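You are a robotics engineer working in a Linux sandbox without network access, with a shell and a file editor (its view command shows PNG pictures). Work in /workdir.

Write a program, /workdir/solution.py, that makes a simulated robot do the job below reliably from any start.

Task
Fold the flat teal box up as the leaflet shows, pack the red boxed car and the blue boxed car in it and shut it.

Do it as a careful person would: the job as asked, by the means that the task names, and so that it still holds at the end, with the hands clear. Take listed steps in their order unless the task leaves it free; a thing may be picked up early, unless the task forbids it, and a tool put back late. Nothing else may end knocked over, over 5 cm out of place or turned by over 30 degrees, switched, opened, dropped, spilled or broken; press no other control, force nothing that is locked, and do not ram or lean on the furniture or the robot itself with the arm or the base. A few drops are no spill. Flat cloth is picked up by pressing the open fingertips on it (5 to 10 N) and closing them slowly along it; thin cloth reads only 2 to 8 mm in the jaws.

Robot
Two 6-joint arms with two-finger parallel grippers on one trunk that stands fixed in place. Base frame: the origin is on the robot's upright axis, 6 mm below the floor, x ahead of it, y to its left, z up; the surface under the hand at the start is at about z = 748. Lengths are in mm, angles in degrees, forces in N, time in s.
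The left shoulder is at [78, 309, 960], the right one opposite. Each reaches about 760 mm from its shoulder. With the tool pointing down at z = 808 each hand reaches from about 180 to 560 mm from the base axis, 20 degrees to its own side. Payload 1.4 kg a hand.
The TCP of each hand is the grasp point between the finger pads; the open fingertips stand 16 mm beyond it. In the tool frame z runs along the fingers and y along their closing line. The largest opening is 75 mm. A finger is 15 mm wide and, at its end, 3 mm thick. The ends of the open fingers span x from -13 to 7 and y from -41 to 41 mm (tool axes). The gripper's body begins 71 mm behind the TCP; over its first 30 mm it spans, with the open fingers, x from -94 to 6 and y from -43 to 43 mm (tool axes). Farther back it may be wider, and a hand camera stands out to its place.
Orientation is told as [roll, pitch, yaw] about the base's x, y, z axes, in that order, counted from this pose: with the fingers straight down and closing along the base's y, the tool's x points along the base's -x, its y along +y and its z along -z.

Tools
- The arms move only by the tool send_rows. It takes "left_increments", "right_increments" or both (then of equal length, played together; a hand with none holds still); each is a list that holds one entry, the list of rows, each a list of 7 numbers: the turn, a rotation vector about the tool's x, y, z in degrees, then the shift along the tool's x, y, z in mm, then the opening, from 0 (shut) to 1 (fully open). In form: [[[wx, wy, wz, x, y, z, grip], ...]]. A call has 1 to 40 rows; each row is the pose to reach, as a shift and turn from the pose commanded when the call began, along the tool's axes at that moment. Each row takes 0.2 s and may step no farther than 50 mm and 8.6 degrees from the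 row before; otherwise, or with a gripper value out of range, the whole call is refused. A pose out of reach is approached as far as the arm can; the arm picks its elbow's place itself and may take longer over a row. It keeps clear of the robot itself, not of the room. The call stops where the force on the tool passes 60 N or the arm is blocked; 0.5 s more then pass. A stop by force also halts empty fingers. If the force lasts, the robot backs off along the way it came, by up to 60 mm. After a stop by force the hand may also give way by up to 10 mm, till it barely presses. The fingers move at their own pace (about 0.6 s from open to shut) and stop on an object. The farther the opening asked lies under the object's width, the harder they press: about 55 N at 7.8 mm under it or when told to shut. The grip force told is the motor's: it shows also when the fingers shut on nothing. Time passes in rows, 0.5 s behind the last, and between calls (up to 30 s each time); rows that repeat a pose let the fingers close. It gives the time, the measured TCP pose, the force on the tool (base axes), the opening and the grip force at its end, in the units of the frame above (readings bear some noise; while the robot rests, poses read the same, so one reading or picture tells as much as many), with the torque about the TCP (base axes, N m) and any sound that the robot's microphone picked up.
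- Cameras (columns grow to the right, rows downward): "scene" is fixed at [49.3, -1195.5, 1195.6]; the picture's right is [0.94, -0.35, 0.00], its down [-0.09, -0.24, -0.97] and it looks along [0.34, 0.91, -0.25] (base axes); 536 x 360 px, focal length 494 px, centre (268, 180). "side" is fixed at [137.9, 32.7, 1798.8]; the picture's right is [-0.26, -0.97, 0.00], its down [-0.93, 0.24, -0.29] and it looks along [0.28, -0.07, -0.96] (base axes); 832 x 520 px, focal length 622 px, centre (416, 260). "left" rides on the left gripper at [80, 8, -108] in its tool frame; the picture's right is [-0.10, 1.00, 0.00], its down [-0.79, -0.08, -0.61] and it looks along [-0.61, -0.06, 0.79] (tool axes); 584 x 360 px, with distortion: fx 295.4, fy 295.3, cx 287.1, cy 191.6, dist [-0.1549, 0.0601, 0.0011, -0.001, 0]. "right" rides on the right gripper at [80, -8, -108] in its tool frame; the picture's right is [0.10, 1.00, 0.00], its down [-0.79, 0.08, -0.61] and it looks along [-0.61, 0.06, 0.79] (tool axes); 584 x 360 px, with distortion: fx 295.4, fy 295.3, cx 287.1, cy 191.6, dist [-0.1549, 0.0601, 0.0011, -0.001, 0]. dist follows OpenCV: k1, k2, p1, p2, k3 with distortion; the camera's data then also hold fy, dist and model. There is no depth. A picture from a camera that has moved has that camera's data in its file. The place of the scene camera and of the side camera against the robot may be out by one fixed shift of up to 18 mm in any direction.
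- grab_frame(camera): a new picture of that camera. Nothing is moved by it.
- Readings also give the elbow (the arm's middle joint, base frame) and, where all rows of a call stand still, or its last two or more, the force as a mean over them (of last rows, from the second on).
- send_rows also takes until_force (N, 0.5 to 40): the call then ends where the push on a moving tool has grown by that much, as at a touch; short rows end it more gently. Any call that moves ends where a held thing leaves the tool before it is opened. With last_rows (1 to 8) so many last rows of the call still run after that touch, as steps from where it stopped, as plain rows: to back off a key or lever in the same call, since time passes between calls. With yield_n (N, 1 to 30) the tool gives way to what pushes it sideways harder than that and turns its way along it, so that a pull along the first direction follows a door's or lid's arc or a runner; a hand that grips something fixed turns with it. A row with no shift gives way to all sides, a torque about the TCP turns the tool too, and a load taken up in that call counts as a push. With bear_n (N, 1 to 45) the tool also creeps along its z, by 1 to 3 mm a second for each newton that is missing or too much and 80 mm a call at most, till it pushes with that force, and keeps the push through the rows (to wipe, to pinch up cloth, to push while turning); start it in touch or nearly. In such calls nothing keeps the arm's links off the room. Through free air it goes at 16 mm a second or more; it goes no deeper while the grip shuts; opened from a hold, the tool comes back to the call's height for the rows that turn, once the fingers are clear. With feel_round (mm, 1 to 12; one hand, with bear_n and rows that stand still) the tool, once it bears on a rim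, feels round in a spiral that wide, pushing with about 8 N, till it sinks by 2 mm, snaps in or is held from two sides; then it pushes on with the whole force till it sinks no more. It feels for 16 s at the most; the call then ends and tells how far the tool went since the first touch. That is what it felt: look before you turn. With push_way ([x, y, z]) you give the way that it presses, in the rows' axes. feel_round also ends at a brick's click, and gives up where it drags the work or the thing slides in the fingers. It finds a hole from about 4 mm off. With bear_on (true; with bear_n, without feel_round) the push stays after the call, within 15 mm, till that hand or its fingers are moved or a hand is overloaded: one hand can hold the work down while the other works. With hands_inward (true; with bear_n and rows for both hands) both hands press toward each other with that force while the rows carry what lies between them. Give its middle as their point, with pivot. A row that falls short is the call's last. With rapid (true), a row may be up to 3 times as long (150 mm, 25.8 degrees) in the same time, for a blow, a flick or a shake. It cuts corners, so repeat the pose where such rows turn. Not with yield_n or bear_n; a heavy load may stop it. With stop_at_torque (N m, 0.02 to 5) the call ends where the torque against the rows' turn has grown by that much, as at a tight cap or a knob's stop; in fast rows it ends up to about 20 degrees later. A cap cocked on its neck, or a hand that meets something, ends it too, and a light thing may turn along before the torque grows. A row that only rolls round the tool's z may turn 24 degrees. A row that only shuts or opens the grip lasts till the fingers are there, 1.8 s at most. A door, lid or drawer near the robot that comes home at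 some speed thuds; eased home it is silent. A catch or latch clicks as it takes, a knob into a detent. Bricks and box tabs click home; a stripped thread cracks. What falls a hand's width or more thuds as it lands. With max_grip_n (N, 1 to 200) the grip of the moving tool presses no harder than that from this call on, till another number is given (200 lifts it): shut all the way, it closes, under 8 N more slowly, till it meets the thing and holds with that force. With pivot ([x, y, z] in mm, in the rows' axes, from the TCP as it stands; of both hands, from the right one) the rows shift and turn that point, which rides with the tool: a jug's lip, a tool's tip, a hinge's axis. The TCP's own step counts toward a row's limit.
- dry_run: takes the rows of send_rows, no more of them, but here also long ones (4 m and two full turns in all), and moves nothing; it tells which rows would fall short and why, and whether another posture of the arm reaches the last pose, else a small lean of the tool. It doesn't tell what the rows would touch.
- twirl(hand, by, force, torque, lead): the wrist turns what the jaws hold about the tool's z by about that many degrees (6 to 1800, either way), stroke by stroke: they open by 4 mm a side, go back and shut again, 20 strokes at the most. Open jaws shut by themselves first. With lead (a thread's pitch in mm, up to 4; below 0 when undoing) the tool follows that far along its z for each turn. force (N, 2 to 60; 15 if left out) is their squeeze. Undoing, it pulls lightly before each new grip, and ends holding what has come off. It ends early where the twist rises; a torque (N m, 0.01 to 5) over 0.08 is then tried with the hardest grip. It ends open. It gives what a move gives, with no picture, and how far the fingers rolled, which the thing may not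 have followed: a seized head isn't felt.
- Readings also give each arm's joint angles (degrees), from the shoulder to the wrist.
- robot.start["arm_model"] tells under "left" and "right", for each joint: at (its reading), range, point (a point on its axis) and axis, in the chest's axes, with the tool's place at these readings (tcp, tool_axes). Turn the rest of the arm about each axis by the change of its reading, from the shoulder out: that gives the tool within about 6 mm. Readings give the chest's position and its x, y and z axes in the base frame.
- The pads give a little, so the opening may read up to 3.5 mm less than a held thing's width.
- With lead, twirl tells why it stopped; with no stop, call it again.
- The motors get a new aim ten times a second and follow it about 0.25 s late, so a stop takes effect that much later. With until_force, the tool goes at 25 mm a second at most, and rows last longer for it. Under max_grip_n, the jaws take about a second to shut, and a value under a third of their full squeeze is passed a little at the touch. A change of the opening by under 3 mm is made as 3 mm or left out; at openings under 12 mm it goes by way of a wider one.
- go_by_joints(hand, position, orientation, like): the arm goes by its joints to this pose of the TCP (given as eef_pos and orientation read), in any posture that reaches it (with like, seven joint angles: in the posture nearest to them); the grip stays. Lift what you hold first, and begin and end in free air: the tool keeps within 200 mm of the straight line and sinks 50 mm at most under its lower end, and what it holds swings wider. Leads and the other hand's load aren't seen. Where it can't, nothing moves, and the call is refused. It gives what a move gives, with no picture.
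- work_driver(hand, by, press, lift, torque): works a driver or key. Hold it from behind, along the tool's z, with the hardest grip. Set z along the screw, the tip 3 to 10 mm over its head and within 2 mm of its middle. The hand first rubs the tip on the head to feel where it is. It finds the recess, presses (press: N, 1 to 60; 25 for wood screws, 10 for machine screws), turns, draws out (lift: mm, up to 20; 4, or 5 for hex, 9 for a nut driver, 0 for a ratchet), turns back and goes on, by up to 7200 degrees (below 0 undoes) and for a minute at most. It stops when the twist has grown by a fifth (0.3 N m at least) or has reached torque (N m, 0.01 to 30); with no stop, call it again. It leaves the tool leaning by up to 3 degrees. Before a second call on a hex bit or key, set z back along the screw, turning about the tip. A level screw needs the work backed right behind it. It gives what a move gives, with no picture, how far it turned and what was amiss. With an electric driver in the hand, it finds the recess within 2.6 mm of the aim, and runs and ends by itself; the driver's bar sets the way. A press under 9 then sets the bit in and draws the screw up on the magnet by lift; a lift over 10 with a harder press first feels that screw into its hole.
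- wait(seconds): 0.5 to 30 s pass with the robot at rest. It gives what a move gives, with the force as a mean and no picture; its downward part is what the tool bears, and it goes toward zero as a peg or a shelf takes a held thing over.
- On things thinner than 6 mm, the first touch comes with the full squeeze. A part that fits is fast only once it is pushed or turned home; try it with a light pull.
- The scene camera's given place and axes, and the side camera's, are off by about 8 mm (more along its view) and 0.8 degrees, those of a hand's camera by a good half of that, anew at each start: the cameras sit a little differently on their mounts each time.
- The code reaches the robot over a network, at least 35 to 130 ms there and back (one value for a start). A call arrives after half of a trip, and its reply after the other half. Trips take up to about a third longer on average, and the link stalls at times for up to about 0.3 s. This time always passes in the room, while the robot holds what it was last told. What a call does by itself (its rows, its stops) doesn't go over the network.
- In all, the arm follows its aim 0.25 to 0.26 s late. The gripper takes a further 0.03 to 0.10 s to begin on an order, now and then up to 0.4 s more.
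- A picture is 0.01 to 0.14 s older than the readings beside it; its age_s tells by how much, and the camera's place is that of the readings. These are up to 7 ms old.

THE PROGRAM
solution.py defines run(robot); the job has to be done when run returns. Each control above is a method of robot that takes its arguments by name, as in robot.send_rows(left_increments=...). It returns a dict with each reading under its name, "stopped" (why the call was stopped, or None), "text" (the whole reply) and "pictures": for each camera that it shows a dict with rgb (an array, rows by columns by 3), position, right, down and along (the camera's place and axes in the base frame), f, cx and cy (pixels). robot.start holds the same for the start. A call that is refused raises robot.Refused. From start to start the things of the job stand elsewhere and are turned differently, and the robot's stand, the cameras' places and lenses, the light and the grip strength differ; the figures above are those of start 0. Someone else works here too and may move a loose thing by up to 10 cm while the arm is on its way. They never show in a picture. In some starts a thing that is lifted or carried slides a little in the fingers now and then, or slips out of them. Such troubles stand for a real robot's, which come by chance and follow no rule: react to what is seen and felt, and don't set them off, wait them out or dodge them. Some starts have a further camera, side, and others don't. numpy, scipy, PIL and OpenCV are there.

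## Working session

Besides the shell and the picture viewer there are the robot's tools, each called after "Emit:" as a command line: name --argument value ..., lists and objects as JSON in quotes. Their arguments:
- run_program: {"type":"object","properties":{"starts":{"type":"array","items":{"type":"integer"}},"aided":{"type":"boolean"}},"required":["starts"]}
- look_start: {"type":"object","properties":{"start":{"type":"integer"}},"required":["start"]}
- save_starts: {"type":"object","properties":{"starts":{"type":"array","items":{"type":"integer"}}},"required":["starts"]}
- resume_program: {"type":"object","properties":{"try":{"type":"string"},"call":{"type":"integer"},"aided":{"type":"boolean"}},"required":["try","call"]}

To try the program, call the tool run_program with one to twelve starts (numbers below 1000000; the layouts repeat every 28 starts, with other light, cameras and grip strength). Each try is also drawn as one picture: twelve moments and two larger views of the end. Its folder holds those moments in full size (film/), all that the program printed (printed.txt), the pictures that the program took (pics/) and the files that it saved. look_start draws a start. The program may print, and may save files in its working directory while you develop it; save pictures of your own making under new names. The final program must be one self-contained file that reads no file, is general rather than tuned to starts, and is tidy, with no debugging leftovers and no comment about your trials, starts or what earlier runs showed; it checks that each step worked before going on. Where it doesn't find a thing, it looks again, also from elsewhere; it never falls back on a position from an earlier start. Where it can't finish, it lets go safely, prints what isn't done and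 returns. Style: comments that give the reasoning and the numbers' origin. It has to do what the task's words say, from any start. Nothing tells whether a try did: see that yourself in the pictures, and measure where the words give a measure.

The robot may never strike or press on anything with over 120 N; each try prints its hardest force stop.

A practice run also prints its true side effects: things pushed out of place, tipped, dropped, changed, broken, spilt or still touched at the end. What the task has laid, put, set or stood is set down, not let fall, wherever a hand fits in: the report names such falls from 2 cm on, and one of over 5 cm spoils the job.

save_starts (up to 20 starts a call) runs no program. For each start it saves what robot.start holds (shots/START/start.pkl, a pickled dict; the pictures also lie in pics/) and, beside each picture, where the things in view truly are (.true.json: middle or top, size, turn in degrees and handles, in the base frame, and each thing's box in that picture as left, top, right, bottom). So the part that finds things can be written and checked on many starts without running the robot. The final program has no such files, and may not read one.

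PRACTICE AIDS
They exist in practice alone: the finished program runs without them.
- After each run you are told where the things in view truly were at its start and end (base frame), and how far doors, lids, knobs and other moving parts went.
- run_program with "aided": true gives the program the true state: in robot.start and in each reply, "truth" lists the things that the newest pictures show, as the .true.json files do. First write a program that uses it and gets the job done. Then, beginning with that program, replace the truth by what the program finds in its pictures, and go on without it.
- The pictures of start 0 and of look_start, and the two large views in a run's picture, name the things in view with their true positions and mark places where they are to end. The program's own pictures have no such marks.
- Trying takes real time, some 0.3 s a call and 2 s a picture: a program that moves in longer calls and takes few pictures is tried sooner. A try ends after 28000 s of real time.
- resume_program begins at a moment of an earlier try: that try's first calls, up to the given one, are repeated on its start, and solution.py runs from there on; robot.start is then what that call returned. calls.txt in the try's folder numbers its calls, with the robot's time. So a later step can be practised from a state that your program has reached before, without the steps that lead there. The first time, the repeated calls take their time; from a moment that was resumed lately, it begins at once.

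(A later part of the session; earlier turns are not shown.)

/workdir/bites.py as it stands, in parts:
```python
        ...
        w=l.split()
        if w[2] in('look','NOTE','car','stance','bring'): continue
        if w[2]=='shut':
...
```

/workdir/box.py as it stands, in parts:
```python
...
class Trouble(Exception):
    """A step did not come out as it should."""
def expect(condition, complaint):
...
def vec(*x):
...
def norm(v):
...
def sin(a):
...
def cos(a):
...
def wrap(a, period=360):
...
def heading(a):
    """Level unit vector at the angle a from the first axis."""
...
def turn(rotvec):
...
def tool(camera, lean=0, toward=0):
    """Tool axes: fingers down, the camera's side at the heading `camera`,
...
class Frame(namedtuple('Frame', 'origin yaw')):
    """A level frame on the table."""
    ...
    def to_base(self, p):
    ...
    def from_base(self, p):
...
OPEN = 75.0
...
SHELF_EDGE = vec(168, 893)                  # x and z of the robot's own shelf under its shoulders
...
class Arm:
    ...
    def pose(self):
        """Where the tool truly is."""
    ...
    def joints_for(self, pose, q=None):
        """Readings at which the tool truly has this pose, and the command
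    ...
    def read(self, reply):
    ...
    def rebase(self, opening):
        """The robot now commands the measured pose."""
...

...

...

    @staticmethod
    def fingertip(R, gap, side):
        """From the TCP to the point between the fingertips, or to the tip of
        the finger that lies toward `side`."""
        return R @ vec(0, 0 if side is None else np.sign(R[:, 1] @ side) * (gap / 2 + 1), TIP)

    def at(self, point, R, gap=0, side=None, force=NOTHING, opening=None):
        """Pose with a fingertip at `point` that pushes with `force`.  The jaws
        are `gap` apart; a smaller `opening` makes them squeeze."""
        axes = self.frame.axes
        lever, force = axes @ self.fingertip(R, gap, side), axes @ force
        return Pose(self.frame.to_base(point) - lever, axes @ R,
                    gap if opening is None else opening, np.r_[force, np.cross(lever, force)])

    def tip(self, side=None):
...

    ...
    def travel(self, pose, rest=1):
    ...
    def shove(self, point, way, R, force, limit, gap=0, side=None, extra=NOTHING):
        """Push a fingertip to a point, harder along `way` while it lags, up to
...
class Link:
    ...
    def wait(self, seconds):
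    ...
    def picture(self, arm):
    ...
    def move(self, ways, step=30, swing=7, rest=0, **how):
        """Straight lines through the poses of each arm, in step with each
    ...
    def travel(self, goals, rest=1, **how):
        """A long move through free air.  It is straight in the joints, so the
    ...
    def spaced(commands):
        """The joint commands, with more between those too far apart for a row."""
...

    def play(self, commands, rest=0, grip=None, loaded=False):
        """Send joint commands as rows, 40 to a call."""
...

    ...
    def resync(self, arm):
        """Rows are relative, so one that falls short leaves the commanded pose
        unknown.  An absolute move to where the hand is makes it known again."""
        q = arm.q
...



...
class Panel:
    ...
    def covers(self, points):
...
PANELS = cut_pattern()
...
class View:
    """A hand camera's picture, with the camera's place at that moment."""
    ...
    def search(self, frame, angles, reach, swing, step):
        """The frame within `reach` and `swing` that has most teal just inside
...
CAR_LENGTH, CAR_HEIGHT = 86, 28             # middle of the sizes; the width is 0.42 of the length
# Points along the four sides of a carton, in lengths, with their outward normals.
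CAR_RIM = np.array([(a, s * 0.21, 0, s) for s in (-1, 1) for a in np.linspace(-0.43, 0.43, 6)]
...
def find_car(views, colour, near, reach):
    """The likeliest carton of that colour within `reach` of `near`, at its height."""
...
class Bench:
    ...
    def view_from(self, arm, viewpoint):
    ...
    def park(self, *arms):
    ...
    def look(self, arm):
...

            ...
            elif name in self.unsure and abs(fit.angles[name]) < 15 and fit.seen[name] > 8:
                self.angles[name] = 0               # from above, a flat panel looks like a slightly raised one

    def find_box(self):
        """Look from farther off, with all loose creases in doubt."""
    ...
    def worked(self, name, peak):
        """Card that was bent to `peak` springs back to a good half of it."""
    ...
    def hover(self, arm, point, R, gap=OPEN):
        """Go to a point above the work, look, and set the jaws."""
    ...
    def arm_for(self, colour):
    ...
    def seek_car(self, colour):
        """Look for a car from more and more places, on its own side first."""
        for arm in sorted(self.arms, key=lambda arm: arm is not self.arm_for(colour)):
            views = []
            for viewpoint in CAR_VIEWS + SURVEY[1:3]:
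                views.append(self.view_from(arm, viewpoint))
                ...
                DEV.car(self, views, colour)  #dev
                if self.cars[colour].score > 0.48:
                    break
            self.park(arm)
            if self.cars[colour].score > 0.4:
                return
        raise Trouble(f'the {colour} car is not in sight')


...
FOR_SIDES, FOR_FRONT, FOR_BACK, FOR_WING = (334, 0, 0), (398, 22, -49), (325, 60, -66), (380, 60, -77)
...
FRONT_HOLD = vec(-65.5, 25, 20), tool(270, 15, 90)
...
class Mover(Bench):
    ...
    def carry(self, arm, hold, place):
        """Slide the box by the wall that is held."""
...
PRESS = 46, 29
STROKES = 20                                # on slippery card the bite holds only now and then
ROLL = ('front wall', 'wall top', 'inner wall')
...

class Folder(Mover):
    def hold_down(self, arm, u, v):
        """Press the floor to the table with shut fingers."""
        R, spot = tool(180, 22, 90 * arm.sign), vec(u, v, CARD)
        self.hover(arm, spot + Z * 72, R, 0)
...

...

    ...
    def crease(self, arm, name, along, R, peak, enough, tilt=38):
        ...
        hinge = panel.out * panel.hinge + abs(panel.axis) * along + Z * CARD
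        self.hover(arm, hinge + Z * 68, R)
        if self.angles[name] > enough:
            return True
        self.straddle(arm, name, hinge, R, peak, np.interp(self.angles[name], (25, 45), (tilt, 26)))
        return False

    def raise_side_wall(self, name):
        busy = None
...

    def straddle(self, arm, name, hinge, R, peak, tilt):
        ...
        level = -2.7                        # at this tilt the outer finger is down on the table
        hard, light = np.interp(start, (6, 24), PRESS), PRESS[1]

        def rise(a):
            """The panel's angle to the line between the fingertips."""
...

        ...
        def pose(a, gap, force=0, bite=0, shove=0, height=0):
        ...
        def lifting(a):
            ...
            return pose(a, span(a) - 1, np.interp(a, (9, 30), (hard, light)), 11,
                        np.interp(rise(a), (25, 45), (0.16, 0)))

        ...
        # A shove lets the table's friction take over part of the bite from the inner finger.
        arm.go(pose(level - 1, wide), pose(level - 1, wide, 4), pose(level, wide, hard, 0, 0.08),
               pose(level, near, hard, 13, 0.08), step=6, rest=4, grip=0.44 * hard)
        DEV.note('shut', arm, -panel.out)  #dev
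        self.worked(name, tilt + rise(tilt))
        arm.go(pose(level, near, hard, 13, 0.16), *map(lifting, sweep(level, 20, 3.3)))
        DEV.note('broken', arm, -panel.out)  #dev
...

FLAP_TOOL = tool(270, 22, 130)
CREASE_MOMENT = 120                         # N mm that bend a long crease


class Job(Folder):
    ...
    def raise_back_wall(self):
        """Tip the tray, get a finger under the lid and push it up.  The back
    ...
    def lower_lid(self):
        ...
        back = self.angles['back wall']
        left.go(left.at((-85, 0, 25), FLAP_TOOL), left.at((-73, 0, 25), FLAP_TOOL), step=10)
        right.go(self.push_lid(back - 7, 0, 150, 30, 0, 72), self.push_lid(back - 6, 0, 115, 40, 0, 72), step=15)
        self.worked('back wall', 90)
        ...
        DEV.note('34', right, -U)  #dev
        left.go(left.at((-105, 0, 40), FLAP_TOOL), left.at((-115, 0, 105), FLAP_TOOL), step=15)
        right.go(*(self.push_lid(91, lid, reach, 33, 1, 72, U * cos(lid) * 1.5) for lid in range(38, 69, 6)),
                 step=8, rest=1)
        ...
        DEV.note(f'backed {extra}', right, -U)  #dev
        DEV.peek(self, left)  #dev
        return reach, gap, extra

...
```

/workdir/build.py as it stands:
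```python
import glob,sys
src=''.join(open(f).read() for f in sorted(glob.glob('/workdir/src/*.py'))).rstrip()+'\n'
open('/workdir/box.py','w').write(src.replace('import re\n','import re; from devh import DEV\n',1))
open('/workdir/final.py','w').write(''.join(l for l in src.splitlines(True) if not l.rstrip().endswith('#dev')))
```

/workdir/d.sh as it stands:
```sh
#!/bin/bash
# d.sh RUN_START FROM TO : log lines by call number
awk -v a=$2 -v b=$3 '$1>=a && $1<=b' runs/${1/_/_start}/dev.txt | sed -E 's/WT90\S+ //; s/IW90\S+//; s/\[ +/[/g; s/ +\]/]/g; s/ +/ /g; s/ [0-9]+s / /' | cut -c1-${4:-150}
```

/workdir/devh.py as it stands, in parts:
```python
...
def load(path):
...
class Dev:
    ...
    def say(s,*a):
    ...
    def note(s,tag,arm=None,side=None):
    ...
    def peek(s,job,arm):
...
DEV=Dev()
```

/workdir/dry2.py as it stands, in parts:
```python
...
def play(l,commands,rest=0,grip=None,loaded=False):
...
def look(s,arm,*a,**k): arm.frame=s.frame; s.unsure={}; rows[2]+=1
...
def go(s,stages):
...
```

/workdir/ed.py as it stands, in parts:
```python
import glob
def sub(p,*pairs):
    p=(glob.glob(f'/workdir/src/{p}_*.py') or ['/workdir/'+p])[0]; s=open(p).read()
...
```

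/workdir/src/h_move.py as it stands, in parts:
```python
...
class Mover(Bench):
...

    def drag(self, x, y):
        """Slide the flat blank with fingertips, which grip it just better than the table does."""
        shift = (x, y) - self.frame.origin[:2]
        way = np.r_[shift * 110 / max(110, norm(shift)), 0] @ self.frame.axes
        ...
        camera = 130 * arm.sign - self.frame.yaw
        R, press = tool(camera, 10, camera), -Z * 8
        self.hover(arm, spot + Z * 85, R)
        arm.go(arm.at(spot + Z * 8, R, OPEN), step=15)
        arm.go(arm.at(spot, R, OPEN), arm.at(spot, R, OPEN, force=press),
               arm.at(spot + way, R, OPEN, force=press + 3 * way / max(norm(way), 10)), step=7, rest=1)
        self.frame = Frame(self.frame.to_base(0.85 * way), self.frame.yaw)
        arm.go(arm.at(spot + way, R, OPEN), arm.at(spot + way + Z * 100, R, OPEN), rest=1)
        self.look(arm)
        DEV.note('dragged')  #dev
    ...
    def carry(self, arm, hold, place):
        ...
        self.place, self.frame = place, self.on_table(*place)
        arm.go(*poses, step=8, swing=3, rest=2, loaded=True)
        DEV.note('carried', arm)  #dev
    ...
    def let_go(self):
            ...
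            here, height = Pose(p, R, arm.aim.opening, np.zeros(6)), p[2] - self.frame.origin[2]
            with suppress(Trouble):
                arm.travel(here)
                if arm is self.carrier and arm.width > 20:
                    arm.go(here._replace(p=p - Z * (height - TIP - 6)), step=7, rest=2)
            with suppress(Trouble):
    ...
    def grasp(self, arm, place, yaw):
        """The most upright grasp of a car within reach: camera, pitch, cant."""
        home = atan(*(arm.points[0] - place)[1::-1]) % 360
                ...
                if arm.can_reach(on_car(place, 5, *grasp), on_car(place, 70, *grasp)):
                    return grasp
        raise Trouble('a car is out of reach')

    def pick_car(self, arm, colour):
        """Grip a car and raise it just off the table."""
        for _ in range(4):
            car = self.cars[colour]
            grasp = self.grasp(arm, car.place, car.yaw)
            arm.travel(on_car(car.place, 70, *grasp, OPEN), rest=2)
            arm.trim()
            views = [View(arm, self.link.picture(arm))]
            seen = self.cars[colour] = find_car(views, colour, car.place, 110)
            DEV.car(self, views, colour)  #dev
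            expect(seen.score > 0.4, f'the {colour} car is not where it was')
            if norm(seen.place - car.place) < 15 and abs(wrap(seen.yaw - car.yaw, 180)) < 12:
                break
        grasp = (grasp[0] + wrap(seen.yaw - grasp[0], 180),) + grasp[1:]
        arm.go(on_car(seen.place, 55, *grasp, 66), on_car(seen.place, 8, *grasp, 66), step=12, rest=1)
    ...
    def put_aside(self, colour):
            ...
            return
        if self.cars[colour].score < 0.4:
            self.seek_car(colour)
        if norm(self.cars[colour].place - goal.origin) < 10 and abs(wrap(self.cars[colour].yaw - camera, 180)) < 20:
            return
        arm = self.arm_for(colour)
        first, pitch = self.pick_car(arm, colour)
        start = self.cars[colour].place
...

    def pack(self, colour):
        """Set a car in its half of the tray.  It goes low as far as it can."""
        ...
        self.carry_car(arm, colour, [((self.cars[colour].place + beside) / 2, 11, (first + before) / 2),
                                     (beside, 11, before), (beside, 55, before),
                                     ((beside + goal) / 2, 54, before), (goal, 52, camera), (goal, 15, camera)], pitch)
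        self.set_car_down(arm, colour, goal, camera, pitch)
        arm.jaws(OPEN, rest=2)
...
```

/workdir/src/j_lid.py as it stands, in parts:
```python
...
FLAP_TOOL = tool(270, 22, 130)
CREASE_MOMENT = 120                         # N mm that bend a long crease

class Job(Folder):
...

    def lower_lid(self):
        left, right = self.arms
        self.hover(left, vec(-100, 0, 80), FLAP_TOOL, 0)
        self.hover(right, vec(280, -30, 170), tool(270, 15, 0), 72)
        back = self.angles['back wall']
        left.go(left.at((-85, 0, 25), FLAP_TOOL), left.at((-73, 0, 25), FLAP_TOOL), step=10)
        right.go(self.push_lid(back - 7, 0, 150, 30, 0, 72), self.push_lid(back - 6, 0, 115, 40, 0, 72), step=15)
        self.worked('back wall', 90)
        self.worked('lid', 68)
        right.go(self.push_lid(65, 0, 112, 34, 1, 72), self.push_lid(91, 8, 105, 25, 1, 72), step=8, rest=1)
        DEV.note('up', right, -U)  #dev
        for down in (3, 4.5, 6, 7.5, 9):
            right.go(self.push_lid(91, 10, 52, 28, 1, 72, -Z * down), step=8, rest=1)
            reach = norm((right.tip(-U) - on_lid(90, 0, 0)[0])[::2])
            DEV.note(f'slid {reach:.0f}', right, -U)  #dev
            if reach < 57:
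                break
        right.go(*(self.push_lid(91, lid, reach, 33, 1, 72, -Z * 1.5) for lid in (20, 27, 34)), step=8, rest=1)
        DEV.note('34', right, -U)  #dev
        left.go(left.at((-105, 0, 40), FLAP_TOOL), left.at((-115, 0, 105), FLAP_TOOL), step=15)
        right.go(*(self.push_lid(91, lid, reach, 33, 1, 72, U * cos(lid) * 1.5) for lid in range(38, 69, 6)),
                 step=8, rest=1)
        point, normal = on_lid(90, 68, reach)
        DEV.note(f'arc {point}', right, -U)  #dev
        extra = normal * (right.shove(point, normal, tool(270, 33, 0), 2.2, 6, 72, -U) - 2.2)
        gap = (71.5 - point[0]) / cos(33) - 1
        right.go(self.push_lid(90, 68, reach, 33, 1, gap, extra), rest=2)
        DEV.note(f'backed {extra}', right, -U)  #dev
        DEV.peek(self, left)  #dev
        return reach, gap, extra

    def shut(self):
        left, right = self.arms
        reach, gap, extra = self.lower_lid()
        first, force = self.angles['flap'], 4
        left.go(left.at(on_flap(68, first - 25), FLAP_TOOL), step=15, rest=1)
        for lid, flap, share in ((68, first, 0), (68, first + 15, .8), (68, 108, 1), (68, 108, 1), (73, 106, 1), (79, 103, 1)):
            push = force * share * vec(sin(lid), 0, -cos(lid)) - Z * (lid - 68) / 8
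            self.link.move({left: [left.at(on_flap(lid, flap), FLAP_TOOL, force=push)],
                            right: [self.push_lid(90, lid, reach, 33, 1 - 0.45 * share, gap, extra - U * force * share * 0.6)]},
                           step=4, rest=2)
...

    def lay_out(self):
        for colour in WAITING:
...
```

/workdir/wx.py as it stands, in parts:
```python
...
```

```bash
cd /workdir && cp -r src src_bak_073 && python - <<'E'
from ed import sub
sub('b','''            why, row = stop[0], re.search(r'row (\\d+)', stop[0])
            for arm, rows in todo.items():
                todo[arm] = rows[min(int(row[1]) if row else 1, len(rows)) - 1:]
                arm.rebase(todo[arm][0][1])
                if 'out of reach' in why:
                    self.resync(arm)
            # Card that folds away between the jaws ends a call too, and so may letting go under load.
            stops += 1
            expect(stops < 5 and ('held thing left' in why and not loaded or 'short by 0.0 mm' in why), why)
            todo = self.spaced(todo)
''','''            why, row = stop[0], re.search(r'row (\\d+)', stop[0])
            for arm in todo if 'out of reach' in why else self.arms:
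                arm.rebase(arm.aim.opening)
            # A row that the robot itself misses by next to nothing is tried again.
            stops += 1
            expect(stops < 4 and row and 'short by 0.0 mm' in why, why)
            for arm, rows in todo.items():
                self.resync(arm)
                todo[arm] = rows[min(int(row[1]), len(rows)) - 1:]
            todo = self.spaced(todo)
''','def play(self, commands, rest=0, grip=None, loaded=False):','def play(self, commands, rest=0, grip=None):',
'''"""Rows are relative, so one that falls short leaves the commanded pose
        unknown.''','''"""Rows are relative, so a call that is cut short leaves the commanded pose
        in doubt.''')
s=open('src/h_move.py').read().replace(', loaded=True','');open('src/h_move.py','w').write(s)
sub('g','''                self.angles[name] = 0               # from above, a flat panel looks like a slightly raised one
''','''                self.angles[name] = 0               # from above, a flat panel looks like a slightly raised one
        return view
''')
sub('h','''    def drag(self, x, y):
        """Slide the flat blank with fingertips, which grip it just better than the table does."""
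''','''    @staticmethod
    def slide(arm, spot, way, R, gap):
        """Draw a thing along with the fingertips, which grip it just better than the table does."""
        press = -Z * 8
        arm.go(arm.at(spot + Z * 8, R, gap), step=15)
        arm.go(arm.at(spot, R, gap), arm.at(spot, R, gap, force=press),
               arm.at(spot + way, R, gap, force=press + 3 * way / max(norm(way), 10)), step=7, rest=1)
        arm.go(arm.at(spot + way, R, gap), arm.at(spot + way + Z * 100, R, gap), rest=1)

    def drag(self, x, y):
        """Slide the flat blank toward a place."""
''','''        R, press = tool(camera, 10, camera), -Z * 8
        self.hover(arm, spot + Z * 85, R)
        arm.go(arm.at(spot + Z * 8, R, OPEN), step=15)
        arm.go(arm.at(spot, R, OPEN), arm.at(spot, R, OPEN, force=press),
               arm.at(spot + way, R, OPEN, force=press + 3 * way / max(norm(way), 10)), step=7, rest=1)
        self.frame = Frame(self.frame.to_base(0.85 * way), self.frame.yaw)
        arm.go(arm.at(spot + way, R, OPEN), arm.at(spot + way + Z * 100, R, OPEN), rest=1)
''','''        R = tool(camera, 10, camera)
        self.hover(arm, spot + Z * 85, R)
        self.slide(arm, spot, way, R, OPEN)
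        self.frame = Frame(self.frame.to_base(0.85 * way), self.frame.yaw)
''','''            with suppress(Trouble):
                self.park(arm)
''','''            with suppress(Trouble):
                self.park(arm)
                self.link.resync(arm)
''','''                    return grasp
        raise Trouble('a car is out of reach')
''','''                    return grasp

    def draw_out(self, arm, colour):
        """Slide a car out from under the robot's shelf by the far end of its top."""
        car = self.cars[colour]
        expect(car.place[0] < SHELF_EDGE[0] + 90, f'the {colour} car is out of reach')
        arm.frame, R = Frame(car.place, 0), tool(150 * arm.sign, 44)
        spot, way = heading(car.yaw) * cos(car.yaw) * 26 + vec(4, 0, CAR_HEIGHT), U * (275 - car.place[0])
        arm.travel(arm.at(spot + way + Z * 80, R))
        self.slide(arm, spot, way, R, 0)
        self.cars[colour] = car._replace(place=car.place + 0.85 * way)
''','''"""The most upright grasp of a car within reach: camera, pitch, cant."""''','''"""The most upright grasp of a car, if any is within reach: camera, pitch, cant."""''',
'''        for _ in range(4):
            car = self.cars[colour]
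            grasp = self.grasp(arm, car.place, car.yaw)
''','''        for _ in range(6):
            car = self.cars[colour]
            grasp = self.grasp(arm, car.place, car.yaw)
            if not grasp:
                self.draw_out(arm, colour)
                continue
''','''            expect(seen.score > 0.4, f'the {colour} car is not where it was')
            if norm(seen.place - car.place) < 15 and abs(wrap(seen.yaw - car.yaw, 180)) < 12:
                break
''','''            expect(seen.score > CAR_SCORE, f'the {colour} car is not where it was')
            if norm(seen.place - car.place) < 15 and abs(wrap(seen.yaw - car.yaw, 180)) < 12:
                break
        else:
            raise Trouble(f'the hand does not get over the {colour} car')
''','''        if self.cars[colour].score < 0.4:
            self.seek_car(colour)
        if norm(''','''        self.seek_car(colour)
        if norm(''','''        if self.cars[colour].score < 0.4:
            self.seek_car(colour)
        first, pitch = self.pick_car(arm, colour)
        goal = self.frame''','''        self.seek_car(colour)
        if self.is_packed(colour):
            return
        first, pitch = self.pick_car(arm, colour)
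        goal = self.frame''','''                                     (beside, 11, before), (beside, 55, before),
                                     ((beside + goal) / 2, 54, before), (goal, 52, camera), (goal, 15, camera)], pitch)
''','''                                     (beside, 11, before), (beside, OVER_WALL, before)], pitch)
        over = OVER_WALL + max(0, arm.aim.p[2] - arm.pose()[0][2])       # the loaded arm sags
        DEV.note(f'over {over:.0f}', arm)  #dev
        self.carry_car(arm, colour, [(beside, over, before), ((beside + goal) / 2, over, before),
                                     (goal, over - 4, camera), (goal, 15, camera)], pitch)
''','''        views = [View(arm, self.link.picture(arm))]
        self.cars[colour] = find_car(views, colour, goal, 25)
        DEV.car(self, views, colour)  #dev
''','''        views = [self.look(arm)]
        self.cars[colour] = find_car(views, colour, goal, 40)
        DEV.car(self, views, colour)  #dev
        expect(self.is_packed(colour), f'the {colour} car is not in the box')
''','''    def pack(self, colour):''','''    def is_packed(self, colour):
        car = self.cars[colour]
        return car.score > CAR_SCORE and PANELS['floor'].covers(self.frame.from_base(car.place) * 1.25)

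    def pack(self, colour):''')
sub('g','''        """Look for a car from more and more places, on its own side first."""
        for arm in sorted(self.arms, key=lambda arm: arm is not self.arm_for(colour)):
            views = []
''','''        """Unless a car's place is known, look from more and more places, on its own side first."""
        for arm in sorted(self.arms, key=lambda arm: arm is not self.arm_for(colour)):
            if self.cars[colour].score > CAR_SCORE:
                return
            views = []
''','''score > 0.48:''','''score > CAR_SCORE + 0.08:''','''            if self.cars[colour].score > 0.4:
                return
        raise Trouble(f'the {colour} car is not in sight')''','''        expect(self.cars[colour].score > CAR_SCORE, f'the {colour} car is not in sight')''')
sub('f','''# Points along the four''','''CAR_SCORE = 0.45                            # a carton scores 0.5 to 1, other things of its colour less
# Points along the four''')
sub('i','''STROKES = 20 ''','''# Ways to bite a flat panel's edge: the shove toward the crease and the grip, as parts of
# the press.  Slippery fingers need a hard shove, a slippery table a light one.
BITES = (0.13, 0.45), (0.28, 0.58), (0.02, 0.58), (0.2, 0.5), (0.07, 0.44)
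STROKES = 20 ''','''class Folder(Mover):
''','''class Folder(Mover):
    bites = BITES

''','''        self.hover(arm, hinge + Z * 68, R)
        if self.angles[name] > enough:
            return True
''','''        tried, before = name in self.unsure, self.frame.to_base(hinge)
        self.hover(arm, hinge + Z * 68, R)
        if self.angles[name] > enough:
            return True
        if tried and self.angles[name] < 5:
            self.change_bite(norm(self.frame.to_base(hinge) - before) > 7)
''','''    def raise_side_wall(self, name):''','''    def change_bite(self, slid):
        """Go on to the next way to bite.  If the box slid, leave out shoves as hard as the last."""
        last, *others = self.bites
        self.bites = [bite for bite in others + [last] if not slid or bite[0] < max(last[0], 0.1)]
        DEV.say('bites', self.bites)  #dev

    def raise_side_wall(self, name):''','''        hard, light = np.interp(start, (6, 24), PRESS), PRESS[1]
''','''        hard, light = np.interp(start, (6, 24), PRESS), PRESS[1]
        inward, grip = self.bites[0] if start < 15 else BITES[0]
''','(0.16, 0)))','(inward, 0)))','''hard, 0, 0.08),
               pose(level, near, hard, 13, 0.08), step=6, rest=4, grip=0.44 * hard)''','''hard, 0, inward / 2),
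               pose(level, near, hard, 13, inward / 2), step=6, rest=4, grip=grip * hard)''','hard, 13, 0.16)','hard, 13, inward)')
sub('j','''FLAP_TOOL = tool(270, 22, 130)
''','''FLAP_TOOL = tool(270, 22, 130)
STOP_TOOL = tool(330, 38, 152)              # against the front wall, leaning clear of the flap's arc
''','''        left.go(left.at((-85, 0, 25), FLAP_TOOL), left.at((-73, 0, 25), FLAP_TOOL), step=10)
''','''        left.go(*(left.at((u, 0, z), STOP_TOOL) for u, z in ((-95, 45), (-88, 22), (-76, 22))), step=10)
''','''        left.go(left.at((-105, 0, 40), FLAP_TOOL), left.at((-115, 0, 105), FLAP_TOOL), step=15)
''','','''        DEV.peek(self, left)  #dev
''','''        left.go(left.at((-102, 0, 30), STOP_TOOL), left.at((-104, 0, 80), FLAP_TOOL), step=15)
        DEV.note('left')  #dev
''')
E
python build.py && sed -i "s/'stance','bring')/'stance','bring','bites')/" bites.py && python dry2.py 2>&1 | tail -22
```

```text
Traceback (most recent call last):
  File "/workdir/dry2.py", line 54, in <module>
    if ALL: go(6,STEPS[1:]); print('rows,calls,pictures',rows,'time',rows[0]*.2+rows[1]*.6)
            ~~^^^^^^^^^^^^^
  File "/workdir/dry2.py", line 49, in go
    for name,f in stages: f(j)
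                          ~^^^
  File "/workdir/box.py", line 1757, in pack_red
    self.pack('red')
    ~~~~~~~~~^^^^^^^
  File "/workdir/box.py", line 1262, in pack
    (beside, 11, before), (beside, OVER_WALL, before)], pitch)
                                   ^^^^^^^^^
NameError: name 'OVER_WALL' is not defined
```

```bash
cd /workdir && python - <<'E'
from ed import sub
sub('h','''SIDE_WALLS = ''','''OVER_WALL = 64                              # a car's underside while it crosses a wall of 45 mm
SIDE_WALLS = ''')
E
python build.py && python dry2.py 2>&1 | tail -22 | cut -c1-170
```

```text
6 fold_front:1731 roll_inner_wall:1540 l 1/2 tip[-56.  25.  23.] hands-7
6 fold_front:1731 roll_inner_wall:1546 l 0/2 tip[-56.  25.  22.] hands-6
6 fold_front:1731 roll_inner_wall:1548 l 0/12 tip[-59.  25.  21.] hands-7
6 fold_front:1732 lock_tabs:1564 r 2/6 tip[-77. -55.  43.] box right wall-0
6 fold_front:1732 lock_tabs:1566 r 0/7 tip[-77. -55.  43.] box right wall-0
6 fold_front:1732 lock_tabs:1575 r 0/12 tip[-77. -55.  43.] box right wall-0
6 fold_front:1732 lock_tabs:1582 r 2/15 tip[-77. -35.  43.] box right wall-5
6 fold_front:1732 lock_tabs:1584 r 0/15 tip[-77. -35.  43.] box right wall-5
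6 fold_front:1732 lock_tabs:1581 r 3/4 tip[-77. -35.  57.] box right wall-5
6 shut:1669 lower_lid:1641 l 8/14 tip[-95.   0.  45.] room -8
6 shut:1669 lower_lid:1648 r 4/7 tip[93. -0. 94.] box flap-9
6 shut:1669 lower_lid:1653 r 3/4 tip[72. -0. 70.] box lid-9
6 shut:1669 lower_lid:1655 r 5/6 tip[51. -0. 47.] box lid-9
6 shut:1669 lower_lid:1659 shove:273 r 0/1 tip[52. -0. 48.] box lid-9
6 shut:1669 lower_lid:1661 r 0/1 tip[47. -0. 51.] box flap-9
6 shut:1669 lower_lid:1663 l 2/11 tip[-102.   -0.   36.] room -12
6 shut:1674 r 2/3 tip[45. -0. 47.] box lid-9
6 shut:1680 r 1/2 tip[43. -0. 40.] box lid-9
6 shut:1684 r 2/3 tip[49. -0. 32.] box lid-9
6 shut:1686 r 8/21 tip[70. -0. 72.] box lid-9
rows,calls,pictures [2065, 293, 44] time 588.8
```

```bash
cd /workdir && cat > t24.py <<'E'
import geo,json,glob,numpy as np,pickle
from box import *
from devh import *
class Rb: start=pickle.load(open('shots/6/start.pkl','rb')); Refused=Exception
job=Job(Rb); L=job.left; L.frame=Frame(vec(325,60,738),-66)
P=np.concatenate([np.concatenate(geo.arm('left',L.joints_for(L.at(p,STOP_TOOL))[0],0)) for p in((-88,0,22),(-102,0,30),(-76,0,22))])-Z*738
print('low',P[P[:,2]<45].min(0),P[P[:,2]<45].max(0)); print('mid',P[P[:,2]<175].min(0),P[P[:,2]<175].max(0))
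out=[]
for f in sorted(glob.glob('shots/*/pics/*scene*.true.json')):
    j=json.load(open(f)); j=j if isinstance(j,list) else j.get('things',j)
    z=[t for t in j if t['name']=='flat teal box'][0]['centre'][2]
    for t in j:
        if 'size' not in t or 'centre' not in t or 'box' in t['name'].split() or 'boxed' in t['name']: continue
        q=abs((P+Z*z-t['centre'])@turn(Z*t.get('yaw',0)))-np.array(t['size'])/2
        out.append((round(np.linalg.norm(np.maximum(q,0),axis=1).min()),f.split('/')[1],t['name'],np.round(t['centre']),np.round(t['size'])))
for o in sorted(out,key=lambda o:o[0])[:6]: print(o)
E
python t24.py
```

```text
low [248.7 124.5  17.2] [351.6 286.1  45. ]
mid [241.5 124.5  17.2] [410.1 343.5 174.9]
(7, '0', 'square mast', array([350., 336., 830.]), array([ 12.,  12., 156.]))
(11, '0', 'battery cover', array([213., 286., 759.]), array([38., 60., 23.]))
(26, '16', 'battery cover', array([273., 322., 747.]), array([39., 62., 23.]))
(31, '16', 'square mast', array([415., 353., 821.]), array([ 12.,  12., 160.]))
(38, '17', 'square mast', array([323., 385., 830.]), array([ 12.,  12., 152.]))
(42, '12', 'square mast', array([398., 371., 815.]), array([ 11.,  11., 151.]))
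```

```bash
cd /workdir && python - <<'E'
from ed import sub
sub('h','''FOR_SIDES, FOR_FRONT, FOR_BACK, FOR_WING = (334, 0, 0), (398, 22, -49), (325, 60, -66), (380, 60, -77)
''','''FOR_SIDES, FOR_FRONT = (334, 0, 0), (398, 22, -49)
FOR_BACK, FOR_WING, FOR_LID = (325, 60, -66), (380, 60, -77), (332, 32, -66)
''','clear of the box in all three','clear of the box in all of them')
sub('j','''            self.raise_back_wall()
''','''            self.raise_back_wall()
            self.carry(self.left, FRONT_HOLD, FOR_LID)
''','((-95, 45), (-88, 22), (-76, 22))','((-90, 55), (-87, 23), (-76, 23))','left.at((-102, 0, 30), STOP_TOOL)','left.at((-98, 0, 32), STOP_TOOL)')
E
python build.py && python dry2.py 2>&1 | grep -v "fold_front\|box lid\|box flap" | cut -c1-170
```

```text
6 shut:1670 lower_lid:1643 r 6/10 tip[272.  -0.  73.] room -20
6 shut:1670 lower_lid:1646 r 0/24 tip[231.  -0.  59.] room -3
rows,calls,pictures [2072, 294, 44] time 590.8000000000001
```

Emit:
resume_program --try "073_start1" --call 316 --aided true

```text
start 1: the program ran to its end; ended at 723 s after 37 calls; force stops 0; side effects: none; picture: runs/078_start1/film.png
truly, at the start (base frame, mm): flat teal box middle [365.0, 24.0, 739.0], turned -106.0 degrees; boxed car middle [324.0, 232.0, 750.0], turned -9.0 degrees; flat teal box inside top [367.0, 23.0, 740.0], turned -106.0 degrees; boxed car middle [481.0, -252.0, 751.0], turned -96.0 degrees; flat teal box left front ear middle [303.0, 143.0, 739.0], turned to -0.0 degrees (shut 90.0, open 0.0); flat teal box left side middle [392.0, 118.0, 739.0], turned to 0.0 degrees (shut 90.0, open 0.0); carburetor middle [314.0, -427.0, 750.0], turned -91.0 degrees; flat teal box front wall middle [278.0, 49.0, 739.0],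 turned to -0.0 degrees (shut 90.0, open 0.0); flat teal box wall top middle [254.0, 55.0, 739.0], turned to -0.0 degrees (shut 90.0, open 0.0); crank pulley middle [320.0, -347.0, 746.0], turned -91.0 degrees; flat teal box left back ear middle [479.0, 93.0, 739.0], turned to 0.0 degrees (shut 90.0, open 0.0); flat teal box inner wall middle [230.0, 62.0, 739.0], turned to 0.0 degrees (shut 90.0, open 0.0); finned valve cover middle [424.0, -428.0, 747.0], turned -91.0 degrees; square mast middle [424.0, 452.0, 823.0], turned -91.0 degrees; battery cover middle [283.0, 414.0, 750.0], turned -91.0 degrees; flat teal box back wall middle [452.0, -1.0, 739.0], turned to -0.0 degrees (shut 90.0, open 0.0)
truly, at the end (base frame, mm): flat teal box middle [322.0, 63.0, 739.0], turned -154.0 degrees; boxed car middle [353.0, 70.0, 753.0], turned -64.0 degrees; flat teal box inside top [323.0, 61.0, 740.0], turned -154.0 degrees; boxed car middle [298.0, 46.0, 753.0], turned -65.0 degrees; flat teal box wall top middle [294.0, 122.0, 782.0], turned to 82.3 degrees (shut 90.0, open 0.0); crank pulley middle [320.0, -347.0, 746.0], turned -91.0 degrees; flat teal box left front ear middle [338.0, 144.0, 761.0], turned to 89.5 degrees (shut 90.0, open 0.0); flat teal box front wall middle [292.0, 125.0, 760.0], turned to 89.4 degrees (shut 90.0, open 0.0); flat teal box inner wall middle [295.0, 119.0, 761.0], turned to 96.6 degrees (shut 90.0, open 0.0); flat teal box lid flap middle [297.0, 115.0, 762.0], turned to 85.5 degrees (shut 90.0, open 0.0); battery cover middle [283.0, 414.0, 750.0], turned -91.0 degrees; intake manifold middle [430.0, -349.0, 749.0], turned -91.0 degrees; square mast middle [424.0, 452.0, 823.0], turned -91.0 degrees; flat teal box right front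 ear middle [249.0, 101.0, 761.0], turned to 89.5 degrees (shut 90.0, open 0.0); carburetor middle [314.0, -427.0, 750.0], turned -91.0 degrees; flat teal box left side middle [391.0, 96.0, 760.0], turned to 89.4 degrees (shut 90.0, open 0.0)
truly, parts that move: flat teal box left front ear turns from 90 (shut) to 0 (open) degrees: -0 at the start, -75 to 141.4 on the way, 89.5 at the end; flat teal box left side turns from 90 (shut) to 0 (open) degrees: 0 at the start, 0 to 159.8 on the way, 89.4 at the end; flat teal box front wall turns from 90 (shut) to 0 (open) degrees: -0 at the start, -0 to 90.7 on the way, 89.4 at the end; flat teal box wall top turns from 90 (shut) to 0 (open) degrees: -0 at the start, -0 to 84.6 on the way, 82.3 at the end; flat teal box left back ear turns from 90 (shut) to 0 (open) degrees: 0 at the start, -75 to 172 on the way, 89.4 at the end; flat teal box inner wall turns from 90 (shut) to 0 (open) degrees: 0 at the start, 0 to 119.2 on the way, 96.6 at the end; flat teal box back wall turns from 90 (shut) to 0 (open) degrees: -0 at the start, -1.7 to 90.6 on the way, 87.2 at the end; flat teal box right side turns from 90 (shut) to 0 (open) degrees: 0 at the start, 0 to 134.1 on the way, 89.3 at the end
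```

```bash
cd /workdir && ./d.sh 078_1 316 400 130; cat rl.py; python - <<'E'
from rl import *
print([ (l['n'],l['tag']) for l in load('runs/078_start1/looks.pkl')])
E
```

```text
316 FROM /workdir/runs/073_start1/state_10.pkl
318 look l 0.94/177 [-0.4 -1.5 -0.1 -0.5] BW?35/36~1.8
321 look r 0.96/453 [-0.1 -1.4 -0.6 -0.1] 
325 up [53.7 -3.8 148.5] 71.9 g0 <325 60 740 -66 1> BW91 FL69 FW89 IW97 LBE91 LFE90 LID8 LS89 LW93 RBE91 RFE90 RS89 RW92 WT82
326 slid 51 [59.3 -0.6 94.1] 71.9 g0 <326 61 739 -65 0> LID11
327 34 [46.1 0.4 88.2] 71.9 g0 <326 61 739 -64 0> LID27
328 arc [22.9 0. 67.2] [23. 0.1 65.6] 72.2 g0 LID64
329 shove 2.2 lag -0.9 [22.9 0. 67.2] [23.4 0. 66.] 71.9 g0 
330 backed [0.1 -0. 0.2] [23.6 -1.3 63.] 57.0 g0 <325 61 739 -64 0> LID67
331 left 
333 68 67 4.0 [-66.1 0. 81.8] rear [73.4 -1.1 31.6] [-66.3 1.2 83.1] 0.0 g40 
334 68 82 4.0 [-62.7 0. 78.1] rear [69.9 -2.4 33.6] [-57.7 1.7 78.] 0.0 g40 <325 59 739 -65 0> FL89
335 68 108 4.0 [-55.1 0. 74.] rear [70. -2.3 33.5] [-51.1 1.8 74.2] 0.0 g40 FL110 LID69
336 68 108 2.9 [-55.1 0. 74.] rear [70.6 -2.3 33.6] [-51.4 1.5 73.7] 0.0 g40 FL108
337 73 106 2.0 [-57.8 0. 63.2] rear [70.7 -1.8 32.3] [-54. 1. 63.] 0.0 g40 BW89 FL106
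338 79 103 2.0 [-60.1 0. 50.] rear [70.7 -1.7 28.9] [-55.6 1.2 50.] 0.0 g40 LID73
339 eased <324 62 739 -64 0> BW86 FL91 LID81 RBE89
341 pressed [18. -2. 43.3] 70.4 g1 <322 63 739 -64 0> BW87 FL86 LID94
353 off 
353 DONE
"""replay looks: rl.py run:n run:n ... -> v/rl.png"""
from vt import *
import box
def rebuild(run,L):
    job=Job(FakeRobot(load(f'/workdir/runs/{run}/start.pkl')[0]))
    for a,(q,w,e) in zip(job.arms,L['arms']): a.q,a.width,a.errors=q,w,e
    job.frame=Frame(*L['frame']); job.angles=dict(L['angles']); job.unsure=dict(L['unsure']); job.link.picture=lambda a:L['c']
    DEV.dry=True; DEV.box=L['box']; DEV.ang=L['ang']
    try: DEV.off=pickle.load(open(f'/workdir/runs/{run}/state_1.pkl','rb'))[3]
    except Exception:
        import glob; g=glob.glob(f'/workdir/runs/*_{run.split("_")[1]}/state_*.pkl'); DEV.off=pickle.load(open(sorted(g)[-1],'rb'))[3] if g else None
    return job,job.arms[L['h']=='right']
def replay(run,L):
    job,arm=rebuild(run,L); got=[]
    DEV.look=lambda j,v,f,t:got.append((v,f))
    try: job.look(arm)
    except Trouble as e: pass
    return job,*got[-1]
if __name__=='__main__':
    ims=[]
    for a in sys.argv[1:]:
        run,n=a.split(':'); run=run if 'start' in run else run.replace('_','_start'); L=[l for l in load(f'/workdir/runs/{run}/looks.pkl') if l['n']==int(n)][-1]
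        job,v,f=replay(run,L); ims.append(draw(v,f,1.3,f'{a} {f.share:.2f}/{f.found} {DEV.rel(f.frame)}'))
    ims+=[ims[0]*0]*(len(ims)%2 if len(ims)>1 else 0)
    cv2.imwrite('/workdir/v/rl.png',np.vstack([np.hstack(ims[i:i+2]) for i in range(0,len(ims),2)]))
[(318, 'look'), (321, 'look'), (346, 'peek'), (349, 'peek'), (352, 'peek')]
```

```bash
cd /workdir && python rl.py 078_1:346 078_1:349 078_1:352 && python -c "
import cv2;i=cv2.imread('/workdir/v/rl.png');cv2.imwrite('/workdir/v/rl.png',cv2.resize(i,None,fx=.75,fy=.75,interpolation=cv2.INTER_AREA))"
```

```text
(no output)
```

View /workdir/v/rl.png

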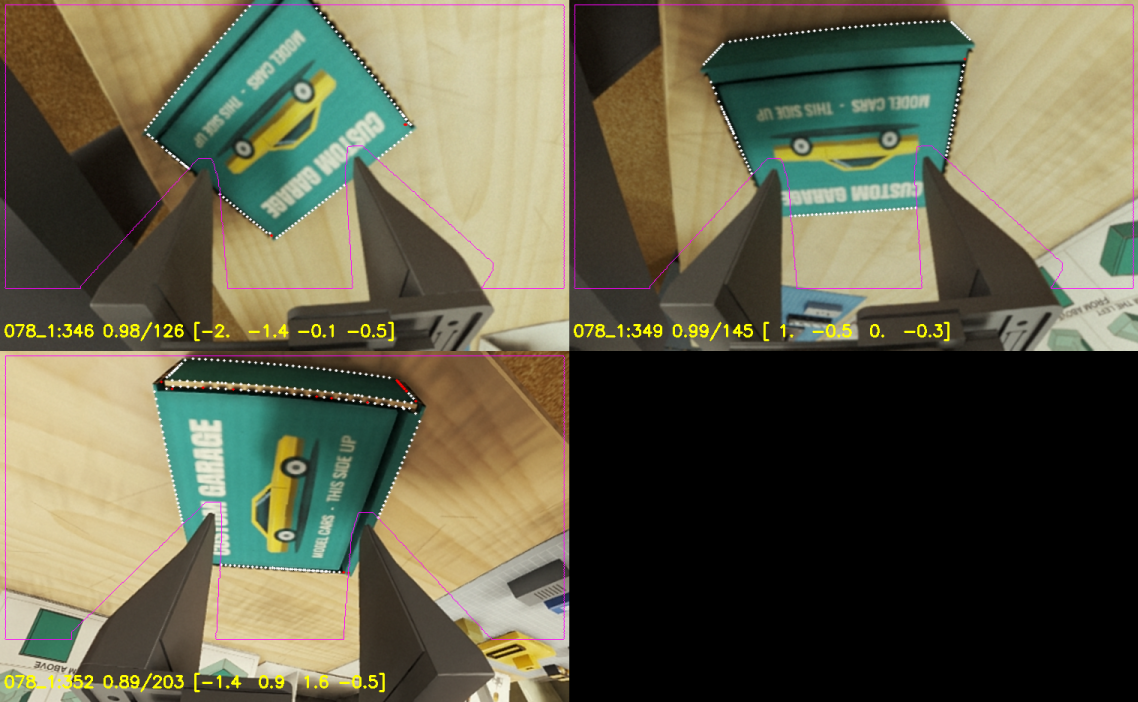

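```bash
cd /workdir && python - <<'E'
from ed import sub
s=open('src/j_lid.py').read()
a=s.index('    def lower_lid(self):'); b=s.index('    def lay_out(self):')
s=s[:a]+'''    def lower_lid(self):
        """Push the lid close to its crease, so that this bends and not the back
        wall's.  The left fingers keep the box from sliding away."""
        left, right = self.arms
        self.hover(left, vec(-100, 0, 80), FLAP_TOOL, 0)
        self.hover(right, vec(280, -30, 170), tool(270, 15, 0), 72)
        back = min(self.angles['back wall'], 38)
        left.go(*(left.at((u, 0, z), STOP_TOOL) for u, z in ((-90, 55), (-87, 23), (-76, 23))), step=10)
        right.go(self.push_lid(back - 7, 0, 150, 30, 0, 40), self.push_lid(back - 6, 0, 115, 40, 0, 40), step=15)
        self.worked('back wall', 90)
        right.go(self.push_lid(65, 0, 112, 34, 1, 72), self.push_lid(91, 8, 105, 25, 1, 72), step=8, rest=1)
        DEV.note('up', right, -U)  #dev
        for down in (3, 4.5, 6, 7.5, 9):    # N that slide the finger down the lid
            right.go(self.push_lid(91, 10, 52, 28, 1, 72, -Z * down), step=8, rest=1)
            reach = norm((right.tip(-U) - on_lid(90, 0, 0)[0])[::2])
            DEV.note(f'slid {reach:.0f}', right, -U)  #dev
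            if reach < 57:
                break
        self.worked('lid', 68)
        right.go(*(self.push_lid(91, lid, reach, 33, 1, 72, -Z * 1.5) for lid in (20, 27, 34)),
                 *(self.push_lid(91, lid, reach, 33, 1, 72, U * cos(lid) * 1.5) for lid in range(38, 69, 6)),
                 step=8, rest=1)
        point, normal = on_lid(90, 68, reach)
        extra = normal * (right.shove(point, normal, tool(270, 33, 0), 2.2, 6, 72, -U) - 2.2)
        expect(abs((point - right.tip(-U)) @ normal) < 6, 'the lid does not come down as it should')
        # The other finger goes behind the back wall and takes up the push on the flap.
        gap = (BACK_FACE - point[0]) / cos(33) - 1
        right.go(self.push_lid(90, 68, reach, 33, 1, gap, extra), rest=2)
        DEV.note(f'backed {extra}', right, -U)  #dev
        left.go(left.at((-98, 0, 32), STOP_TOOL), left.at((-104, 0, 80), FLAP_TOOL), step=15)
        return reach, gap, extra

    def tuck_flap(self, reach, gap, extra):
        """Hold the flap past square while both hands lower it behind the front wall."""
        left, right = self.arms
        first, force = self.angles['flap'], 4
        left.go(left.at(on_flap(68, first - 25), FLAP_TOOL), step=15, rest=1)
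        self.worked('lid', 85)
        for lid, flap, share in ((68, first, 0), (68, first + 15, 0.8), (68, 108, 1), (68, 108, 1),
                                 (73, 106, 1), (79, 103, 1)):
            push = force * share * vec(sin(lid), 0, -cos(lid)) - Z * (lid - 68) / 8
            counter = extra - U * force * share * 0.6
            self.link.move({left: [left.at(on_flap(lid, flap), FLAP_TOOL, force=push)],
                            right: [self.push_lid(90, lid, reach, 33, 1 - 0.45 * share, gap, counter)]},
                           step=4, rest=2)
            DEV.note(f'{lid} {flap:.0f} {force:.1f} rear {right.tip(U)}', left)  #dev
            if flap > 100:                  # the distance between the hands tells the flap's angle
                lag = on_flap(lid, flap)[0] - left.tip()[0] + right.tip(U)[0] - BACK_FACE
                force = np.clip(force + lag / 5, 2, 10)
        self.link.move({left: [left.at(on_flap(79, 103) - U * 8, FLAP_TOOL)],
                        right: [self.push_lid(90, 81, reach, 33, 1.65, gap, extra)]}, step=4, rest=1)
        DEV.note('eased')  #dev
        left.go(left.at((-100, 0, 70), FLAP_TOOL))

    def shut(self):
        right, reach = self.right, 52
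        if self.angles['lid'] < 75:
            reach, gap, extra = self.lower_lid()
            self.tuck_flap(reach, gap, extra)
        else:                               # the flap is in, but not all the way
            self.hover(right, vec(70, 0, 130), tool(270, 20, 0), 70)
            right.go(self.push_lid(90, 60, reach, 25, 0, 70), step=10)
        right.go(*(self.push_lid(90, 91, reach, 25, share, 70) for share in (1.8, 2.4)), step=4, rest=2)
        DEV.note('pressed', right, -U)  #dev
        right.go(self.push_lid(90, 91, reach, 25, 0, 70), self.push_lid(90, 40, reach, 25, 0, 70),
                 right.at((150, 0, 170), tool(270, 20, 0), OPEN), step=8)
        self.park(*self.arms)
        self.check_shut()

    def check_shut(self):
        """After time to spring open, the lid still hides the cars and lies level."""
        self.link.wait(5)
        views = [self.view_from(self.left, (*self.frame.origin[:2], 115, 10, 115, 300))]
        DEV.peek(self, self.left)  #dev
        DEV.say('cars', [round(find_car(views, c, self.frame.origin, 50).score, 2) for c in self.cars])  #dev
        self.park(self.left)
        expect(all(find_car(views, colour, self.frame.origin, 50).score < 0.3 for colour in self.cars),
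               'the lid has sprung open')
        self.angles.update({'back wall': 88, 'lid': 93, 'flap': 86})
        self.loose.update({'back wall': (0, 92), 'lid': (0, 96)})
        self.unsure = {'lid': (60, 96)}
        self.hover(self.right, vec(-25, -35, 105), tool(270, 18, 270))
        self.park(self.right)
        expect(self.angles['back wall'] + self.angles['lid'] > 176, 'the lid is not all the way down')

'''+s[b:]
s=s.replace("CREASE_MOMENT = 120 ","BACK_FACE = 71.5                            # u of a fingertip against the upright back wall\nCREASE_MOMENT = 120 ")
open('src/j_lid.py','w').write(s)
E
python build.py && cat > w_shut.py <<'E'
import sys; sys.path.insert(0,'/workdir')
from wx import *
old=Job.tuck_flap; n=[0]
def tuck(self,reach,gap,extra):
    n[0]+=1
    if n[0]==1: self.worked('lid',85); return
    old(self,reach,gap,extra)
    if n[0]==2:
        self.right.go(self.push_lid(90, 81, reach, 25, 0, 70), self.push_lid(90, 40, reach, 25, 0, 70),self.right.at((150, 0, 170), tool(270, 20, 0), OPEN), step=8)
        self.park(*self.arms); self.check_shut(); raise Trouble('passed?')
Job.tuck_flap=tuck
def run(robot):
    job,k=restore(robot); print(job.attempt(Job.shut))
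E
cp w_shut.py solution.py
```

```text
(no output)
```

Emit:
resume_program --try "073_start3" --call 317 --aided true

```text
start 3: the program ran to its end; ended at 830 s after 98 calls; force stops 0; side effects: none; picture: runs/079_start3/film.png
truly, at the start (base frame, mm): flat teal box middle [362.0, 52.0, 741.0], turned -73.0 degrees; boxed car middle [386.0, 266.0, 755.0], turned -136.0 degrees; flat teal box inside top [364.0, 53.0, 743.0], turned -73.0 degrees; boxed car middle [335.0, -150.0, 755.0], turned 76.0 degrees; flat teal box right front ear middle [302.0, -68.0, 741.0], turned to -0.0 degrees (shut 90.0, open 0.0); flat teal box wall top middle [252.0, 19.0, 741.0], turned to -0.0 degrees (shut 90.0, open 0.0); flat teal box inner wall middle [228.0, 11.0, 741.0], turned to 0.0 degrees (shut 90.0, open 0.0); flat teal box front wall middle [275.0, 26.0, 741.0], turned to -0.0 degrees (shut 90.0, open 0.0); flat teal box left side middle [334.0, 146.0, 741.0], turned to 0.0 degrees (shut 90.0, open 0.0); flat teal box right side middle [391.0, -42.0, 741.0], turned to 0.0 degrees (shut 90.0, open 0.0); flat teal box left back ear middle [420.0, 172.0, 741.0], turned to 0.0 degrees (shut 90.0, open 0.0); battery cover middle [287.0, 392.0, 752.0], turned -92.0 degrees; flat teal box left front ear middle [245.0, 119.0, 741.0], turned to -0.0 degrees (shut 90.0, open 0.0); square mast middle [429.0, 426.0, 820.0], turned -92.0 degrees; flat teal box left lid wing middle [508.0, 189.0, 741.0], turned to 0.0 degrees (shut 90.0, open 0.0); flat teal box back wall middle [449.0, 79.0, 741.0], turned to -0.0 degrees (shut 90.0, open 0.0)
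truly, at the end (base frame, mm): flat teal box middle [318.0, 81.0, 741.0], turned -156.0 degrees; boxed car middle [348.0, 91.0, 758.0], turned 114.0 degrees; flat teal box inside top [319.0, 80.0, 743.0], turned -156.0 degrees; boxed car middle [293.0, 64.0, 758.0], turned 114.0 degrees; flat teal box wall top middle [291.0, 142.0, 785.0], turned to 83.7 degrees (shut 90.0, open 0.0); flat teal box left front ear middle [337.0, 161.0, 763.0], turned to 89.5 degrees (shut 90.0, open 0.0); flat teal box front wall middle [290.0, 145.0, 763.0], turned to 89.3 degrees (shut 90.0, open 0.0); flat teal box inner wall middle [293.0, 138.0, 764.0], turned to 95.3 degrees (shut 90.0, open 0.0); flat teal box lid flap middle [295.0, 134.0, 765.0], turned to 85.7 degrees (shut 90.0, open 0.0); crank pulley middle [304.0, -369.0, 748.0], turned -92.0 degrees; square mast middle [429.0, 426.0, 820.0], turned -92.0 degrees; battery cover middle [287.0, 392.0, 752.0], turned -92.0 degrees; flat teal box right front ear middle [246.0, 121.0, 763.0], turned to 89.5 degrees (shut 90.0, open 0.0); flat teal box left side middle [388.0, 112.0, 763.0], turned to 89.6 degrees (shut 90.0, open 0.0); flat teal box left lid wing middle [385.0, 106.0, 767.0], turned to 91.8 degrees (shut 90.0, open 0.0); intake manifold middle [414.0, -374.0, 751.0], turned -92.0 degrees
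truly, parts that move: flat teal box right front ear turns from 90 (shut) to 0 (open) degrees: -0 at the start, -0 to 144.6 on the way, 89.5 at the end; flat teal box wall top turns from 90 (shut) to 0 (open) degrees: -0 at the start, -0 to 98.7 on the way, 83.7 at the end; flat teal box inner wall turns from 90 (shut) to 0 (open) degrees: 0 at the start, 0 to 121.2 on the way, 95.3 at the end; flat teal box front wall turns from 90 (shut) to 0 (open) degrees: -0 at the start, -0 to 90.7 on the way, 89.3 at the end; flat teal box left side turns from 90 (shut) to 0 (open) degrees: 0 at the start, 0 to 152.3 on the way, 89.6 at the end; flat teal box right side turns from 90 (shut) to 0 (open) degrees: 0 at the start, 0 to 126.5 on the way, 89.6 at the end; flat teal box left back ear turns from 90 (shut) to 0 (open) degrees: 0 at the start, -48.2 to 172 on the way, 89.3 at the end; flat teal box left front ear turns from 90 (shut) to 0 (open) degrees: -0 at the start, -48.2 to 148.3 on the way, 89.5 at the end
the lid has sprung open
the lid is not all the way down
True
```

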